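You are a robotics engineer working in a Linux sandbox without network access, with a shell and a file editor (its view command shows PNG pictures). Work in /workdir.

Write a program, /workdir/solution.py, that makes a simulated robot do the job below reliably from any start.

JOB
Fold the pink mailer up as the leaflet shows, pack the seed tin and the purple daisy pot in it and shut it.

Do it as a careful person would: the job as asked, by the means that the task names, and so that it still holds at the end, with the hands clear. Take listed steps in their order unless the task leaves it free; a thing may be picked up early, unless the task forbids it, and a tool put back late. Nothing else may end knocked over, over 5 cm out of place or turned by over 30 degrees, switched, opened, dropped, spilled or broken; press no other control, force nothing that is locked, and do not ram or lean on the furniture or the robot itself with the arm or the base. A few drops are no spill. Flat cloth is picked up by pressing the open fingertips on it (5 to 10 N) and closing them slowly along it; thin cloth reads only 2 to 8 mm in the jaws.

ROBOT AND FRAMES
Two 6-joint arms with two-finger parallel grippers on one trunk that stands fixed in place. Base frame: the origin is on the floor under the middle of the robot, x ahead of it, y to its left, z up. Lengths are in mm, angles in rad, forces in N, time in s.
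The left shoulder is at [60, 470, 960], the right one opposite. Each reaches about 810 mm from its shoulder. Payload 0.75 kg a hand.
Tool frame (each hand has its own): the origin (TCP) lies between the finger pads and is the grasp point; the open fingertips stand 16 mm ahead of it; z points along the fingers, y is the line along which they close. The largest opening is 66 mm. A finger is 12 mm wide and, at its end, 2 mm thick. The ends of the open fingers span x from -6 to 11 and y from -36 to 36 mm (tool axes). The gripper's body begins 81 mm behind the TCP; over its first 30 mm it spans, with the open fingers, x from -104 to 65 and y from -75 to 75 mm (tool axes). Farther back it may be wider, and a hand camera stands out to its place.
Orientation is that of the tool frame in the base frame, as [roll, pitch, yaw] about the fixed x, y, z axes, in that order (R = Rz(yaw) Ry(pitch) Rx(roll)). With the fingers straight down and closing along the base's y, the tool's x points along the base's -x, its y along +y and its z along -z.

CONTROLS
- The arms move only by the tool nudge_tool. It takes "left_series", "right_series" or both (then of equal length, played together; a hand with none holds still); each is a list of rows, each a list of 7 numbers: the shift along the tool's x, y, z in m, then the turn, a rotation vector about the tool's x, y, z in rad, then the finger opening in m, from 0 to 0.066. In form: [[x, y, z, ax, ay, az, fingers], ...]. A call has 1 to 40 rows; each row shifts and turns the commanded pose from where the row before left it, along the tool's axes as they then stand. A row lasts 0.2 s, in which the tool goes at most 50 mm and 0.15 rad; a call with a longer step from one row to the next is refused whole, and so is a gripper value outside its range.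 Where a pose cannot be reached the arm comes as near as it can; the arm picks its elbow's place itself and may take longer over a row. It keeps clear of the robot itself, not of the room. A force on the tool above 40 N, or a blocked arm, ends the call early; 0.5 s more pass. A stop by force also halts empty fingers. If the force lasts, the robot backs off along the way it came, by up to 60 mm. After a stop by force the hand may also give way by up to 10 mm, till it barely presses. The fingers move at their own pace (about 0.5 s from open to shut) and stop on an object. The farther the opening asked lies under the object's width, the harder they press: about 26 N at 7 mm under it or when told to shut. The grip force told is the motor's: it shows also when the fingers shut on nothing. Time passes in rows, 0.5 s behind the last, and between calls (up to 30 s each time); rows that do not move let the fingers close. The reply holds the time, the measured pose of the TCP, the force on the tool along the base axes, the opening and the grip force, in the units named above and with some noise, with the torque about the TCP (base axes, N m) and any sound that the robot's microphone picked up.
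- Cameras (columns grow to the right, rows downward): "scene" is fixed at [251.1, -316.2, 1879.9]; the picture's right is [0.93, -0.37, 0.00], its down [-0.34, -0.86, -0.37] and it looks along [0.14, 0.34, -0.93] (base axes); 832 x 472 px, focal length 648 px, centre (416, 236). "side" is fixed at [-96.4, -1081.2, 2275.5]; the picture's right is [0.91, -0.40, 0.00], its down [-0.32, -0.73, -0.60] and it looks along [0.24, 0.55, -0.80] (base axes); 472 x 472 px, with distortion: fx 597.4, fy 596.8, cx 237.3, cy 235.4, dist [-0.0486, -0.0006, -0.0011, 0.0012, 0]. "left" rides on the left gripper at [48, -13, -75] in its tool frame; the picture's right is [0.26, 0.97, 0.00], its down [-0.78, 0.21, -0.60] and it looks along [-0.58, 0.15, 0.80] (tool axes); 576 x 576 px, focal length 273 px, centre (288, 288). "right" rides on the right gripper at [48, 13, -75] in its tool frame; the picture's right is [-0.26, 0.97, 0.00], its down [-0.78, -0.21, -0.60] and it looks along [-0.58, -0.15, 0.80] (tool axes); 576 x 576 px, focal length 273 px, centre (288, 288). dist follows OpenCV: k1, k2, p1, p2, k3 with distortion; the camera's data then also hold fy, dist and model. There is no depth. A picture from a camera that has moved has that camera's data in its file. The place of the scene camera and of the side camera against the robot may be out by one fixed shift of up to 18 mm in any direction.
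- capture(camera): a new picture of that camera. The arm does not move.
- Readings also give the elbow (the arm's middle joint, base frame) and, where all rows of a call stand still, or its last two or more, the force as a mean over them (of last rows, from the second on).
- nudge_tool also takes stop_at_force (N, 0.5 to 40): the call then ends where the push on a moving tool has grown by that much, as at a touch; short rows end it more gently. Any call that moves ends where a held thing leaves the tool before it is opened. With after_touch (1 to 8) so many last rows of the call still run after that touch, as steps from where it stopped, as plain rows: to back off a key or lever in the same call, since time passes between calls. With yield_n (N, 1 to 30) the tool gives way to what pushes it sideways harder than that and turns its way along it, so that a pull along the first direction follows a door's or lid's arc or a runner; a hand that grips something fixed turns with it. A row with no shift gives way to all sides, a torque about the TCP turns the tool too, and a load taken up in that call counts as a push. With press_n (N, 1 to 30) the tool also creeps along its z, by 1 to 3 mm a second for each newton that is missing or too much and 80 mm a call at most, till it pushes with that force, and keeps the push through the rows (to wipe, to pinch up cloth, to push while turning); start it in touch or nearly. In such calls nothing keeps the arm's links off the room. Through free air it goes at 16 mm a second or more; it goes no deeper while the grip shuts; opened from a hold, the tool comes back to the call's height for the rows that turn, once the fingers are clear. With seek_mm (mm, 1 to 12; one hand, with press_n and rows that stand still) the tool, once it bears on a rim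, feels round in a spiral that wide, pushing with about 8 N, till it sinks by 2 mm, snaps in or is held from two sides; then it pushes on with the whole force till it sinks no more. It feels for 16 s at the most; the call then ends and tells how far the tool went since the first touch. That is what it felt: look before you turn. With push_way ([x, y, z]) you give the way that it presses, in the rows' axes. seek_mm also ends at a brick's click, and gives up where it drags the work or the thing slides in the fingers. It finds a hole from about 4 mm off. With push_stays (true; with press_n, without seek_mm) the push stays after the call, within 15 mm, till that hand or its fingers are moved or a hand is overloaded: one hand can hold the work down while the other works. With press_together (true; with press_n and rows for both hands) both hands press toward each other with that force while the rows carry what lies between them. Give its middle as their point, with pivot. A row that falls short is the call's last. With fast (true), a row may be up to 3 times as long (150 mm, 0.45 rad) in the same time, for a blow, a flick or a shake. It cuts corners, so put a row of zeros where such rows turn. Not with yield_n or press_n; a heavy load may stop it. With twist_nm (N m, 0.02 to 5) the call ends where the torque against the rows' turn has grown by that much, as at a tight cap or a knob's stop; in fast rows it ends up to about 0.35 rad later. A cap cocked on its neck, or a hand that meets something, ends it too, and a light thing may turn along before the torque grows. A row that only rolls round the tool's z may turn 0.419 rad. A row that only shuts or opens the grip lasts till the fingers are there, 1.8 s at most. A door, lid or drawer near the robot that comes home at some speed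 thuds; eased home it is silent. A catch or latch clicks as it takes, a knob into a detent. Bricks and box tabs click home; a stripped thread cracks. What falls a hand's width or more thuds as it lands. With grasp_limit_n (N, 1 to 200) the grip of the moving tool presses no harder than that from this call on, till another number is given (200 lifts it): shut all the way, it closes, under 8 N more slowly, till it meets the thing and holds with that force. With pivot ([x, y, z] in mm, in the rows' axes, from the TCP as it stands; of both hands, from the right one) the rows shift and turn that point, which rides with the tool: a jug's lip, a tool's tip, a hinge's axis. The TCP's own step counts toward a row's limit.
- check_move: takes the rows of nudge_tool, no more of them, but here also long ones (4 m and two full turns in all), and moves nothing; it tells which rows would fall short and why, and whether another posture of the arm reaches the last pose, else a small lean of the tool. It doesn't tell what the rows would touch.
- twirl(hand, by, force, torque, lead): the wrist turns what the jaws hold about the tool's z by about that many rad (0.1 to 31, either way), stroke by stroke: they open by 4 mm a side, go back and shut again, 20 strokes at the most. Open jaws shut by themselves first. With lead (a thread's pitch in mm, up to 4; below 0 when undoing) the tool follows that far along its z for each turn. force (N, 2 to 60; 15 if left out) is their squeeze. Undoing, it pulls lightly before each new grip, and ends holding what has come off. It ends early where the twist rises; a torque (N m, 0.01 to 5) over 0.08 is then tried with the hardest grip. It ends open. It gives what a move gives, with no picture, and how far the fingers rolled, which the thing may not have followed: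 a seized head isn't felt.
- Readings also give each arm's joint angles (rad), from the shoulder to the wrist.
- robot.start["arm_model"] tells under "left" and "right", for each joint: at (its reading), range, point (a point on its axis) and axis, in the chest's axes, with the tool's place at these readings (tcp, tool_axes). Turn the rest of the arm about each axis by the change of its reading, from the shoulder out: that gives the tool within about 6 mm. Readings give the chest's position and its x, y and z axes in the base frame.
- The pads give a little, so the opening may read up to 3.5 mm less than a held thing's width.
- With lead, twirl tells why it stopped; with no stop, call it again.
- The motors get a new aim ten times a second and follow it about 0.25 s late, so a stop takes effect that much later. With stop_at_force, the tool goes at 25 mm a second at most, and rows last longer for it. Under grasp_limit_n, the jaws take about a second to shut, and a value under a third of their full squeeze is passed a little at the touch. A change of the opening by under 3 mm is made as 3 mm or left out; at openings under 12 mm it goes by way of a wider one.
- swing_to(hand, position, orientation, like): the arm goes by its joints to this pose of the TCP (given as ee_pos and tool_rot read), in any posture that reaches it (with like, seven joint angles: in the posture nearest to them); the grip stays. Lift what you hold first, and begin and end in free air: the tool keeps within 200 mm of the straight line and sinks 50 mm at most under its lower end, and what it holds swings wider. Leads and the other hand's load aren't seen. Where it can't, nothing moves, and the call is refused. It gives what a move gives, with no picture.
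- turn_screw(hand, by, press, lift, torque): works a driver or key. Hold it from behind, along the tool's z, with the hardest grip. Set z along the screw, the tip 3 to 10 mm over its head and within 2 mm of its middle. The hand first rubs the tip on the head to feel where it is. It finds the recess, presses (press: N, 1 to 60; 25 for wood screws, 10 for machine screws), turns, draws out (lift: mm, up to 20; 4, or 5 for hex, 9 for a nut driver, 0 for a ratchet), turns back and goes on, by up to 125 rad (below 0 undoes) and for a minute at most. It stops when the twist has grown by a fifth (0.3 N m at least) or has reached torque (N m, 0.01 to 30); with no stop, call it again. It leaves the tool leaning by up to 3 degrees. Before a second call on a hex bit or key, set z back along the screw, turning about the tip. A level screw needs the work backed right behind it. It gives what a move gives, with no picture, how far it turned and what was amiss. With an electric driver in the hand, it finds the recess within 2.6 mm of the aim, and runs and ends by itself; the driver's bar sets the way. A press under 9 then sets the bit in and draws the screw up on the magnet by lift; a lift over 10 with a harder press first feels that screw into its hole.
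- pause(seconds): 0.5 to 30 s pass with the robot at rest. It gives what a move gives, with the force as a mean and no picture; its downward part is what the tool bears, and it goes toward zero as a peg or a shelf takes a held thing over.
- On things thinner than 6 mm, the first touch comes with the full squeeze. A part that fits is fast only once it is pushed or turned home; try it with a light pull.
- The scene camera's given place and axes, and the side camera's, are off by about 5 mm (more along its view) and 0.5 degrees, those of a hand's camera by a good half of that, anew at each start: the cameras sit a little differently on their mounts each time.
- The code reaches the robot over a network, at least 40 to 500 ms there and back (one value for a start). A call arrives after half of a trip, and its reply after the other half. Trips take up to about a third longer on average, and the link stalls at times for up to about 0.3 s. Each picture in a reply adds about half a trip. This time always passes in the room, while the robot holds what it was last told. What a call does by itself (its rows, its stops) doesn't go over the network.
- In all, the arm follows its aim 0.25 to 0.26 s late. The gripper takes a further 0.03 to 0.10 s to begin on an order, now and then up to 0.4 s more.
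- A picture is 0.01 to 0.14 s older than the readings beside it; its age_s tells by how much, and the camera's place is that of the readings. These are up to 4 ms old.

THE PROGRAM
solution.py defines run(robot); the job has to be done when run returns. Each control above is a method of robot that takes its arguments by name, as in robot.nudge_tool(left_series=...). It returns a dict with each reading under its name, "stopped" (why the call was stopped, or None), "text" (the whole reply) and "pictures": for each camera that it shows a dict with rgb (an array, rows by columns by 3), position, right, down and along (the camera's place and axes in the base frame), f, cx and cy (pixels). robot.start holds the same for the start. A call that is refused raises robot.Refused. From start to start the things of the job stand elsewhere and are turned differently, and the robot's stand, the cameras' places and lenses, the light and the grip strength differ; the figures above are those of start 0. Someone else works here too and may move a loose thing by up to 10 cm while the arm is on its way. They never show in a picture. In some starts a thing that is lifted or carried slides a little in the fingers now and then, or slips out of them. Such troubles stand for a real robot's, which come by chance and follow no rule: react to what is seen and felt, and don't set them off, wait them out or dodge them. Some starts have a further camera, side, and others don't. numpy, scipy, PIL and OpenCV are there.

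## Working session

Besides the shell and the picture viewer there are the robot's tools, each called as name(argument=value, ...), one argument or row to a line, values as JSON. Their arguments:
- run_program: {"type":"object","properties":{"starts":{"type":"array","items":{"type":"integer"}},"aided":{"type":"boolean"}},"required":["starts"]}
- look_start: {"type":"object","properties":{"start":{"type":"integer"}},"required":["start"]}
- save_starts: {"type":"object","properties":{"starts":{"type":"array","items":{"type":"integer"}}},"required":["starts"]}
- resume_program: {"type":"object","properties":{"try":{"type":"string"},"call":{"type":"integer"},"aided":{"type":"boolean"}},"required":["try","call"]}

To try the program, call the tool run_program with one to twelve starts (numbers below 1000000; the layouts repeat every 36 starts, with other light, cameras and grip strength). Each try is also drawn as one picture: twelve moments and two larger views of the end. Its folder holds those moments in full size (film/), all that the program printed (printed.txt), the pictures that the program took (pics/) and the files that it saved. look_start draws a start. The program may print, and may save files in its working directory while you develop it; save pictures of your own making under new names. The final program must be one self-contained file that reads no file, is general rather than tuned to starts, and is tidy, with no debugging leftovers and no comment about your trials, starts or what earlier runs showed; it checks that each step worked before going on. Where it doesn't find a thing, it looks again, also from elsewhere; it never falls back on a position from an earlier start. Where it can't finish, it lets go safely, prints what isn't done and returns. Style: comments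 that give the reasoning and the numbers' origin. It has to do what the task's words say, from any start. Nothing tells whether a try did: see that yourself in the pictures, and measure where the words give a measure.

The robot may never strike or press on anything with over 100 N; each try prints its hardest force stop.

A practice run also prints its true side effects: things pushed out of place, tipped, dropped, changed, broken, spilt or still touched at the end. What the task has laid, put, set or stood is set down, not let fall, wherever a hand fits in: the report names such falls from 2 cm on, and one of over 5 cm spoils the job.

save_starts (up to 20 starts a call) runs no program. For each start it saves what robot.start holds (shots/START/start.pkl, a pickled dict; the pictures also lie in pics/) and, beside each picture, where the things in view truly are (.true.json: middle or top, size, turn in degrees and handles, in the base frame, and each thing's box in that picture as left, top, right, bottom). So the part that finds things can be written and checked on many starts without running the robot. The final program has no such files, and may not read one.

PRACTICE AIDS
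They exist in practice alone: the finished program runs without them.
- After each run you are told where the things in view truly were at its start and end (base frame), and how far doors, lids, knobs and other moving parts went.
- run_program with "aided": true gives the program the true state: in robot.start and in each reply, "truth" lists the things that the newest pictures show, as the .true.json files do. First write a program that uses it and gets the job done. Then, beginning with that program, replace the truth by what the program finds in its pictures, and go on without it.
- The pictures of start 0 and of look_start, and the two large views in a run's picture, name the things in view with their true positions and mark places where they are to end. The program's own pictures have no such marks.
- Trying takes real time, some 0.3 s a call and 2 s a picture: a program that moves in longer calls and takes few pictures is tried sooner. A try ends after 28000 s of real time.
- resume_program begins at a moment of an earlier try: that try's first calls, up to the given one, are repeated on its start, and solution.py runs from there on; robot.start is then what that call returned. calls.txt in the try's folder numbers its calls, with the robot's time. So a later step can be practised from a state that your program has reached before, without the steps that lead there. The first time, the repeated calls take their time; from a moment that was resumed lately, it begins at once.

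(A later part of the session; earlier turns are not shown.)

```bash
cd /workdir; ls; ls dev; wc -l dev/*.py; cat dev/mk.sh dev/last.sh; cat dev/a_model.py
```

```text
__pycache__
dev
pics
runs
shots
solution.py
start0
tmp
a_kin.py
a_model.py
b_arm.py
bot1.py
bot2.py
c_steps.py
card0.py
e1.py
e10.py
e11.py
e12.py
e13.py
e14.py
e15.py
e16.py
e17.py
e2.py
e3.py
e4.py
e5.py
e6.py
e7.py
e8.py
e9.py
fake.py
kin0.py
last.sh
lib0.py
lib1.py
mk.sh
mont.py
srch.py
viz.py
z_dev.py
  105 dev/a_kin.py
   65 dev/a_model.py
  316 dev/b_arm.py
   82 dev/bot1.py
  105 dev/bot2.py
  125 dev/c_steps.py
   84 dev/card0.py
   22 dev/e1.py
   22 dev/e10.py
   19 dev/e11.py
   29 dev/e12.py
   27 dev/e13.py
    3 dev/e14.py
   23 dev/e15.py
   28 dev/e16.py
   68 dev/e17.py
   17 dev/e2.py
   14 dev/e3.py
   15 dev/e4.py
   17 dev/e5.py
   12 dev/e6.py
   23 dev/e7.py
   27 dev/e8.py
   19 dev/e9.py
   29 dev/fake.py
   19 dev/kin0.py
   70 dev/lib0.py
   21 dev/lib1.py
   10 dev/mont.py
   45 dev/srch.py
   65 dev/viz.py
   81 dev/z_dev.py
 1607 total
cd /workdir; cat dev/a_kin.py dev/a_model.py dev/b_arm.py dev/c_steps.py dev/z_dev.py "$@" > solution.py; python3 -m py_compile solution.py
cd /workdir; d=$(ls -d runs/* | tail -1); echo $d; cut -c1-220 $d/out.txt; tail -5 $d/printed.txt


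# ---------------------------------------------------------------- the mailer

CARD = 2.8


def mirrored(half):
    return half + [(u, -v) for u, v in half[::-1]]


def die_line():
    """Each panel of the flat blank: its parent, a point on its crease, the axis it folds
    up about and its outline. The mailer's frame has its origin on the table under the
    middle of the floor, u toward the lid, v to the left and z up."""
    panels = {
        'floor': (None, None, None, mirrored([(-54, 83.4), (54, 83.4)])),
        'front': ('floor', (-54, 0), (0, 1), mirrored([(-108.2, 0.1), (-111, 7), (-118.2, 10), (-118.2, 79.85), (-54, 79.85)])),
        'back': ('floor', (54, 0), (0, -1), mirrored([(54, 79.85), (119, 79.85)])),
        'lid': ('back', (119, 0), (0, -1), mirrored([(119, 72), (223.7, 72)])),
        'tuck': ('lid', (223.7, 0), (0, -1), mirrored([(223.7, 67.8), (261.4, 67.8), (271.4, 65.1), (279.2, 58.5), (283.1, 48.5)]))}
    ear = [(56.5, 79.85), (56.5, 124.5), (61, 130.2), (101.3, 130.2), (115.3, 105), (116.7, 79.85)]
    wing = [(121.5, 72), (123.4, 82.6), (126.8, 91.2), (134.7, 102.7), (146.8, 114.6), (165.9, 128.5), (197.8, 128.4), (217.8, 72)]
    for side, s in SIDE.items():
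        for name, parent, outline in (
                ('outer', 'floor', [(-55.6, 83.4), (-55.6, 148.2), (55.6, 148.2), (55.6, 83.4)]),
                ('top', side + ' outer', [(-51.6, 148.2), (-51.5, 155.1), (51.5, 155.1), (51.6, 148.2)]),
                ('inner', side + ' top', [(-51.5, 155.1), (-48.5, 218.9), (48.5, 218.9), (51.5, 155.1)]),
                ('front ear', 'front', [(-u, v) for u, v in ear]), ('back ear', 'back', ear), ('wing', 'lid', wing)):
            panels[f'{side} {name}'] = (parent, (0, s * outline[0][1]), (s, 0), [(u, s * v) for u, v in outline])
    return panels


PANELS = die_line()


def panel_poses(angles):
    """For each panel the turn and shift that take a flat point (u, v, height over the
    card's middle) to its place when the creases are folded by `angles` (degrees)."""
    poses = {'floor': (np.eye(3), vec(0, 0, CARD / 2))}
    for name, (parent, point, axis, _) in PANELS.items():
        if parent:
            R, t = poses[parent]
            Q, c = turn(np.radians(angles.get(name, 0)) * vec(*axis, 0)), vec(*point, 0)
            poses[name] = (R @ Q, R @ (c - Q @ c) + t)
    return poses


def on_panel(name, angles, u, v, height=0.0):
    R, t = panel_poses(angles)[name]
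    return R @ vec(u, v, height) + t


def panel_grid(outline, step):
    """Points spread over a panel and along its rim."""
    corners = np.array(outline, np.float32)
    (u0, v0), (u1, v1) = corners.min(0), corners.max(0)
    points = [p for p in np.mgrid[u0:u1:step, v0:v1:step].reshape(2, -1).T
              if cv2.pointPolygonTest(corners, (float(p[0]), float(p[1])), True) > step / 3]
    for a, b in zip(corners, np.roll(corners, -1, 0)):
        points += list(np.linspace(a, b, int(np.linalg.norm(b - a) / step) + 1, endpoint=False))
    return np.c_[np.array(points), np.zeros(len(points))]


COARSE = {name: panel_grid(panel[3], 22) for name, panel in PANELS.items()}
```

```bash
cd /workdir; cat dev/a_kin.py dev/b_arm.py
```

```text
import re

import cv2
import numpy as np
from scipy.spatial.distance import cdist
from scipy.spatial.transform import Rotation

SIDE = {'left': 1, 'right': -1}
OTHER = {'left': 'right', 'right': 'left'}
TABLE = 740.0


def vec(*v):
    return np.array(v, float)


def unit(v):
    return np.asarray(v, float) / np.linalg.norm(v)


def turn(v):
    """Rotation matrix of a rotation vector."""
    return cv2.Rodrigues(np.asarray(v, float))[0]


def turn_of(R):
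    return Rotation.from_matrix(R).as_rotvec()


def yawed(a):
    return turn((0, 0, a))


def pointing(azimuth, dip, roll=0.0):
    """Tool axes for fingers that point along a compass direction, `dip` degrees
    below level. At roll 0 the jaws close level and the hand camera is underneath."""
    return yawed(np.radians(azimuth)) @ turn((0, np.radians(90 + dip), 0)) @ yawed(np.radians(roll))


UPPER_ARM, FOREARM, HAND = vec(60, 0, 300), 300.0, 200.0
JOINT_RANGE = np.array([[-3.054, 3.054], [-1.815, 1.221], [0.035, 3.106],
                        [-3.054, 3.054], [-1.832, 2.199], [-3.054, 3.054]])
WRIST_TO_TOOL = np.array([[0, 0, 1], [0, 1, 0], [-1, 0, 0.]])


def shoulder(hand):
    return vec(60, 470 * SIDE[hand], 960)


def chain(hand, q):
    """TCP, tool axes, and a point on and the direction of each joint's axis."""
    s = SIDE[hand]
    R1 = yawed(-s * q[0])
    R2 = R1 @ turn((0, q[1], 0))
    R3 = R2 @ turn((0, q[2] - np.pi / 2, 0))
    R4 = R3 @ turn((-s * q[3], 0, 0))
    R5 = R4 @ turn((0, q[4], 0))
    R = R5 @ turn((-s * q[5], 0, 0)) @ WRIST_TO_TOOL
    base = shoulder(hand)
    elbow = base + R2 @ UPPER_ARM
    wrist = elbow + FOREARM * R3[:, 0]
    points = np.array([base, base, elbow, wrist, wrist, wrist])
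    axes = np.array([-s * R1[:, 2], R2[:, 1], R3[:, 1], -s * R4[:, 0], R5[:, 1], -s * R[:, 2]])
    return wrist + HAND * R[:, 2], R, points, axes


def forward(hand, q):
    return chain(hand, q)[:2]


def reach_to(hand, wrist):
    """The first three joints for this place of the wrist; None if it is too far."""
    d = wrist - shoulder(hand)
    far, upper = np.linalg.norm(d), np.linalg.norm(UPPER_ARM)
    if far > upper + FOREARM - 0.01:
        return None
    bend = np.arctan2(UPPER_ARM[0], UPPER_ARM[2])
    return vec(-SIDE[hand] * np.arctan2(d[1], d[0]),
               np.pi / 2 - np.arctan2(d[2], np.hypot(d[0], d[1])) - bend
               - np.arccos((upper ** 2 + far ** 2 - FOREARM ** 2) / (2 * upper * far)),
               np.pi + bend - np.arccos((upper ** 2 + FOREARM ** 2 - far ** 2) / (2 * upper * FOREARM)))


def postures(hand, p, R):
    """Both wrist postures that put the TCP at this pose; none if it is too far."""
    s, q = SIDE[hand], reach_to(hand, p - HAND * R[:, 2])
    if q is None:
        return []
    M = (yawed(-s * q[0]) @ turn((0, q[1] + q[2] - np.pi / 2, 0))).T @ R @ WRIST_TO_TOOL.T
    a, b, c = np.arctan2(M[1, 0], -M[2, 0]), np.arccos(np.clip(M[0, 0], -1, 1)), np.arctan2(M[0, 1], M[0, 2])
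    return [vec(*q, wrap(-s * (a + k)), b * sign, wrap(-s * (c + k))) for k, sign in ((0, 1), (np.pi, -1))]


def wrap(a):
    return (a + np.pi) % (2 * np.pi) - np.pi


def nearest_posture(hand, p, R, near):
    """The posture for this pose that the arm comes to from `near` without a jump."""
    options = [near + wrap(q - near) for q in postures(hand, p, R)]
    return min(options, key=lambda q: abs(q - near).sum()) if options else None


def in_range(q, margin=0.0):
    return bool((q > JOINT_RANGE[:, 0] + margin).all() and (q < JOINT_RANGE[:, 1] - margin).all())


# ---------------------------------------------------------------- moving the arms

# Points of the hand in tool axes. The fingertips end 16 mm ahead of the TCP and
# their middle is 2.5 mm off its x.
TIP = vec(2.5, 0, 15.5)
OPEN = 66.0
# Joint stiffness in N m/rad, from how far the command must lead to give a push.
STIFFNESS = vec(68, 330, 290, 30, 70, 20)
# The hand as balls (x, y, z, radius) in tool axes: fingers, rail, body and both cameras.
HAND_BALLS = np.array([(2, y, z, r) for s in (-1, 1) for y, z, r in ((34 * s, 10, 7), (40 * s, -12, 15), (44 * s, -45, 26), (56 * s, -82, 26))]
                      + [(2, 0, 10, 7), (2, 0, -15, 18), (0, 0, -50, 30), (0, 0, -110, 48), (0, 0, -180, 48),
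                         (42, 0, -82, 26), (-62, 0, -108, 32), (-103, 0, -108, 32)], float)
PLATFORM = (175.0, 840.0)       # the robot's own platform lies behind this x and below this z


def arm_balls(hand, q):
    """Hand and forearm as balls in the base frame."""
    p, R, points, _ = chain(hand, q)
    return np.vstack([np.c_[HAND_BALLS[:, :3] @ R.T + p, HAND_BALLS[:, 3]],
                      np.c_[np.linspace(points[3], points[2], 6), np.full(6, 45)]])


class Trouble(Exception):
    """A step did not go as it should."""


def pad_tip(y, width=OPEN):
    """The inner edge of the fingertip on the tool's +y (1) or -y (-1) side."""
    return TIP + vec(0, y * width / 2, 0)


class Goal:
    """Where a point of the hand is to be. What is left out stays as it was."""

    def __init__(self, point=None, axes=None, tip=None, width=None, push=None):
        self.point, self.axes, self.tip, self.width, self.push = point, axes, tip, width, push


def joint_lag(hand, q):
    """Middle and half width (rad) of the band by which each joint trails its command:
    gravity droops the shoulder and elbow, and friction grows with their load."""
    p, R, points, axes = chain(hand, q)
    weights = (((points[1] + points[2]) / 2, 7.8, 1), ((points[2] + points[3]) / 2, 6.9, 2),
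               (points[3] + 90 * R[:, 2], 9.8, 5))
    load = np.zeros(6)
    for place, newtons, last in weights:
        arms = place - points[:last + 1]
        load[:last + 1] += newtons / 1000 * (arms[:, 0] * axes[:last + 1, 1] - arms[:, 1] * axes[:last + 1, 0])
    middle = -load * vec(0, 2.7, 2.0, 9, 9, 0)
    half = vec(2.4, 2.0, 2.0, 3.5, 4.0, 3.0) + abs(load) * vec(0, 1.7, 1.7, 0, 0, 0)
    return middle / 1000, half / 1000


class Arm:
    """One arm: what it reads, what it was told, and where it is meant to be."""

    def __init__(self, hand, reading):
        self.hand = hand
        self.offset = np.zeros(6)       # true joint angles less their readings
        self.trim = np.zeros((2, 6))    # lag beyond the model, going down and going up
        self.tip = TIP
        self.read(reading)
        self.width = float(np.clip(self.opening, 0, OPEN))
        self.start_from(self.measured)

    def read(self, reading):
        h = self.hand
        p = np.array(reading[h + '_ee_pos'], float)
        R = Rotation.from_euler('xyz', reading[h + '_tool_rot']).as_matrix()
        q = np.delete(np.array(reading[h + '_joint angles'], float), 2)
        for _ in range(2):              # the pose reading is steadier than the joint readings
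            at, axes_now, points, axes = chain(h, q)
            J = np.hstack([np.cross(axes, at - points) / 200, axes])
            q = q + np.linalg.solve(J @ J.T + 1e-3 * np.eye(6), J @ np.r_[(p - at) / 200, turn_of(R @ axes_now.T)])
        self.measured, self.q = (p, R), q
        self.opening = reading[h + '_width']
        self.force = np.array(reading[h + '_contact_force'], float)

    def start_from(self, commanded):
        self.commanded = commanded
        self.q_told = nearest_posture(self.hand, *commanded, self.q)
        self.aim = self.q + self.offset
        self.way = np.zeros(6)
        self.push = np.zeros(3)

    def pose(self):
        return forward(self.hand, self.q + self.offset)

    def command_for(self, q, width, push):
        """The pose to command so that the true joints come to q, pushing with this force."""
        self.way = np.clip(self.way + (q - self.aim) / 0.0007, -1, 1)
        middle, half = joint_lag(self.hand, q)
        p, R, points, axes = chain(self.hand, q)
        torque = np.cross(axes, p + R @ self.tip - points) @ push / 1000
        up = (self.way + 1) / 2
        self.q_told = (q - self.offset + middle + half * self.way + torque / STIFFNESS
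                       + up * self.trim[1] + (1 - up) * self.trim[0])
        if not in_range(self.q_told):
            raise Trouble(f'the {self.hand} arm cannot take that pose {q}')
        self.aim, self.width, self.push = q, width, push
        return (*forward(self.hand, self.q_told), width)

    def learn(self, q_before):
        """After a move through free air, a joint that moved shows its real lag."""
        middle, half = joint_lag(self.hand, self.q)
        for j in range(6):
            if abs(self.way[j]) == 1 and (self.q[j] - q_before[j]) * self.way[j] > 0.001:
                side = int(self.way[j] > 0)
                extra = self.q_told[j] - self.q[j] - middle[j] - half[j] * self.way[j]
                self.trim[side, j] += 0.6 * (np.clip(extra, -0.012, 0.012) - self.trim[side, j])


class Arms:
    """Moves both hands in the mailer's frame: origin under the middle of its floor,
    u toward the lid, v to the left, z up from the table."""

    def __init__(self, robot):
        self.robot = robot
        self.arm = {h: Arm(h, robot.start) for h in SIDE}
        self.axes, self.origin = np.eye(3), vec(0, 0, TABLE)
        self.text = ''
        self.obstacles = lambda: np.zeros((0, 4))

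    def take(self, reply):
        for arm in self.arm.values():
            arm.read(reply)
        self.text = reply['text']
        return reply

    def to_base(self, p, R):
        return self.origin + self.axes @ p, self.axes @ R

    def from_base(self, p, R):
        return self.axes.T @ (p - self.origin), self.axes.T @ R

    def pose(self, hand):
        return self.from_base(*self.arm[hand].pose())

    def aim(self, hand):
        return self.from_base(*forward(hand, self.arm[hand].aim))

    def tip(self, hand):
        p, R = self.pose(hand)
        return p + R @ self.arm[hand].tip

    def miss(self, hand):
        """How far the working point of the hand is from where it is meant to be."""
        p, R = self.aim(hand)
        return self.tip(hand) - p - R @ self.arm[hand].tip

    def swing(self, hand, p, R):
        """An absolute move in the base frame, after which the commanded pose is known exactly."""
        self.take(self.robot.swing_to(hand=hand, position=[float(x) for x in p],
                                      orientation=[float(x) for x in Rotation.from_matrix(R).as_euler('xyz')]))
        self.arm[hand].start_from((p, R))

    def stations(self, hand, goals):
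        """TCP, axes, opening and push at the start and at each goal."""
        arm = self.arm[hand]
        out = [(*self.aim(hand), arm.width, self.axes.T @ arm.push)]
        for g in goals:
            p, R, width, push = out[-1]
            point = p + R @ (arm.tip if g.tip is None else g.tip) if g.point is None else vec(*g.point)
            arm.tip = arm.tip if g.tip is None else g.tip
            R = R if g.axes is None else g.axes
            out.append((point - R @ arm.tip, R, width if g.width is None else g.width,
                        push if g.push is None else vec(*g.push)))
        return out

    def move(self, goals, step=25.0, free=False, rest=0, **options):
        """Straight lines through the goals of one or both hands, `step` mm a row."""
        goals = {h: g if isinstance(g, list) else [g] for h, g in goals.items()}
        count = max(map(len, goals.values()))
        ways = {h: self.stations(h, g + [Goal()] * (count - len(g))) for h, g in goals.items()}
        tracks = {h: [] for h in ways}
        for i in range(count):
            n = 1
            for way in ways.values():
                (p0, R0, _, f0), (p1, R1, _, f1) = way[i:i + 2]
                n = max(n, np.linalg.norm(p1 - p0) / step, np.linalg.norm(turn_of(R0.T @ R1)) / 0.1,
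                        np.linalg.norm(f1 - f0) / 5)
            n = int(np.ceil(n - 1e-6))
            for h, way in ways.items():
                (p0, R0, w0, f0), (p1, R1, w1, f1) = way[i:i + 2]
                for t in np.arange(1, n + 1) / n:
                    near = tracks[h][-1][0] if tracks[h] else self.arm[h].aim
                    q = nearest_posture(h, *self.to_base(p0 + t * (p1 - p0), R0 @ turn(t * turn_of(R0.T @ R1))), near)
                    if q is None or not in_range(q - self.arm[h].offset, 0.015):
                        raise Trouble(f'the {h} arm cannot reach {p1} {q}')
                    tracks[h].append((q, w0 + t * (w1 - w0), self.axes @ (f0 + t * (f1 - f0))))
        return self.play(tracks, free, rest, **options)

    def posture_for(self, hand, goals):
        """Of the wrist's two postures for the first goal, the one from which all the goals
        are reached clear of the end stops; if both are, the nearer one."""
        arm, tip = self.arm[hand], self.arm[hand].tip
        poses = [self.to_base(p, R) for p, R, _, _ in self.stations(hand, goals)[1:]]
        arm.tip = tip
        options = []
        for first in postures(hand, *poses[0]):
            q, room = first, 0.25
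            for pose in poses:
                q = nearest_posture(hand, *pose, q)
                if q is None:
                    raise Trouble(f'the {hand} arm cannot reach {pose[0]}')
                room = min(room, (q - arm.offset - JOINT_RANGE[:, 0]).min(), (JOINT_RANGE[:, 1] - q + arm.offset).min())
            if room > 0.03:
                options.append((abs(first - arm.aim).sum() - 40 * room, first))
        if not options:
            raise Trouble(f'the {hand} arm cannot reach {poses[0][0]}')
        return min(options, key=lambda o: o[0])[1]

    def route(self, hand, end):
        """A clear way to these joint angles. The wrist goes in straight lines while its own
        joints turn evenly, which passes their straight posture without a whirl. Where the
        direct way is blocked, the wrist first draws back and comes in from a like place."""
        arm, s = self.arm[hand], SIDE[hand]
        other, things = arm_balls(OTHER[hand], self.arm[OTHER[hand]].aim), self.obstacles()

        def gaps(q):
            balls = arm_balls(hand, q)
            X, radius = balls[:, :3], balls[:, 3]
            return vec((X[:, 2] - TABLE - radius).min(),
                       (np.maximum(X[:, 0] - PLATFORM[0], X[:, 2] - PLATFORM[1]) - radius).min(),
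                       *[(cdist(X, o[:, :3]) - o[:, 3] - radius[:, None]).min() for o in (other, things)])

        wanted = np.minimum(vec(20, 10, 25, 20), np.minimum(gaps(arm.aim), gaps(end)) - 2)

        def leg(a, b):
            count = int(max(np.linalg.norm(b[:3] - a[:3]) / 25, abs(b[3:] - a[3:]).max() / 0.13)) + 1
            track = []
            for k in range(1, count + 1):
                at = a + (b - a) * k / count
                q = reach_to(hand, at[:3])
                if q is None or not in_range(np.r_[q, at[3:]] - arm.offset, 0.02) or (gaps(np.r_[q, at[3:]]) < wanted).any():
                    return None
                track.append(np.r_[q, at[3:]])
            return track

        first, last = (np.r_[chain(hand, q)[2][3], q[3:]] for q in (arm.aim, end))
        detours = [vec(x, s * y, z, 0, 0, 0) for x, y, z in (
            (0, 0, 0), (0, 0, 60), (0, 70, 30), (-60, 0, 60), (0, 0, 130), (-40, 90, 100), (-110, 30, 120),
            (0, 170, 60), (-40, 30, 220), (-90, 200, 180))]
        outs = [(first + d, leg(first, first + d)) for d in detours]
        ins = [(last + d, leg(last + d, last)) for d in detours]
        pairs = [(a, b) for a in outs for b in ins if a[1] and b[1]]
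        for (a, out), (b, back) in sorted(pairs, key=lambda p: len(p[0][1]) + len(p[1][1]) + np.linalg.norm((p[0][0] - p[1][0])[:3]) / 25):
            across = leg(a, b)
            if across:
                return out + across + back
        raise Trouble(f'no clear way for the {hand} arm')

    def travel(self, hand, goal, then=()):
        """Through free air to a goal, arriving in a posture that suits the goals after it."""
        track = self.route(hand, self.posture_for(hand, [goal, *then]))
        width = self.stations(hand, [goal])[1][2]
        return self.play({hand: [(q, width, np.zeros(3)) for q in track]}, True)

    def play(self, tracks, free=False, rest=0, **options):
        """Sends the tracks as rows. A call also ends where a panel slips from between the
        jaws, which is harmless here: both arms then go on from where they stand."""
        before = {h: self.arm[h].q for h in tracks}
        todo = [{h: self.arm[h].command_for(*s) for h, s in zip(tracks, stations)} for stations in zip(*tracks.values())]
        todo += todo[-1:] * rest
        slips = 0
        while todo:
            series, done = self.rows_for(todo)
            reply = self.take(self.robot.nudge_tool(**series, **options))
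            if not reply['stopped'] and 'approached as far' not in reply['text']:
                todo = todo[done[-1] + 1:]
            elif 'left the tool' in (reply['stopped'] or '') and slips < 6:
                slips += 1
                row = re.search(r'row (\d+)', reply['stopped'])
                held = {h: (*arm.commanded, arm.width) for h, arm in self.arm.items()}
                todo = [{**held, **stage} for stage in todo[done[int(row[1]) - 1 if row else -1]:]]
                for arm in self.arm.values():
                    arm.commanded = arm.measured
            else:
                for arm in self.arm.values():
                    arm.start_from(arm.measured)
                raise Trouble('a move ended early: ' + (reply['stopped'] or reply['text']))
        for h in tracks if free is True else free or ():
            self.arm[h].learn(before[h])
        return reply

    def rows_for(self, stages):
        """The rows of one call, and the stage that each belongs to. A call has at most 40
        rows, and none may shift the tool by over 50 mm or turn it by over 0.15 rad."""
        series, done = {h + '_series': [] for h in stages[0]}, []
        for i, stage in enumerate(stages):
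            steps = {}
            for h, (p, R, width) in stage.items():
                p0, R0 = self.arm[h].commanded
                steps[h] = (R0.T @ (p - p0) / 1000, turn_of(R0.T @ R), float(width) / 1000)
            n = int(max(max(np.linalg.norm(d) / 0.048, np.linalg.norm(a) / 0.145) for d, a, _ in steps.values())) + 1
            if len(done) + n > 40:
                break
            done += [i] * n
            for h, (d, a, width) in steps.items():
                series[h + '_series'] += [[*(d @ turn(a * k / n) / n).tolist(), *(a / n).tolist(), width] for k in range(n)]
                self.arm[h].commanded = stage[h][:2]
        return series, done

    def settle(self, *hands, within=0.8):
        """Takes out what is left of the lag; only for hands in free air."""
        for _ in range(3):
            off = [h for h in hands if np.linalg.norm(self.miss(h)) > within]
            if not off:
                break
            for h in off:
                arm = self.arm[h]
                error = arm.aim - arm.q - arm.offset
                arm.way = np.where(abs(error) > 0.0008, np.sign(error), arm.way)
            self.move({h: Goal() for h in off}, free=True)
```

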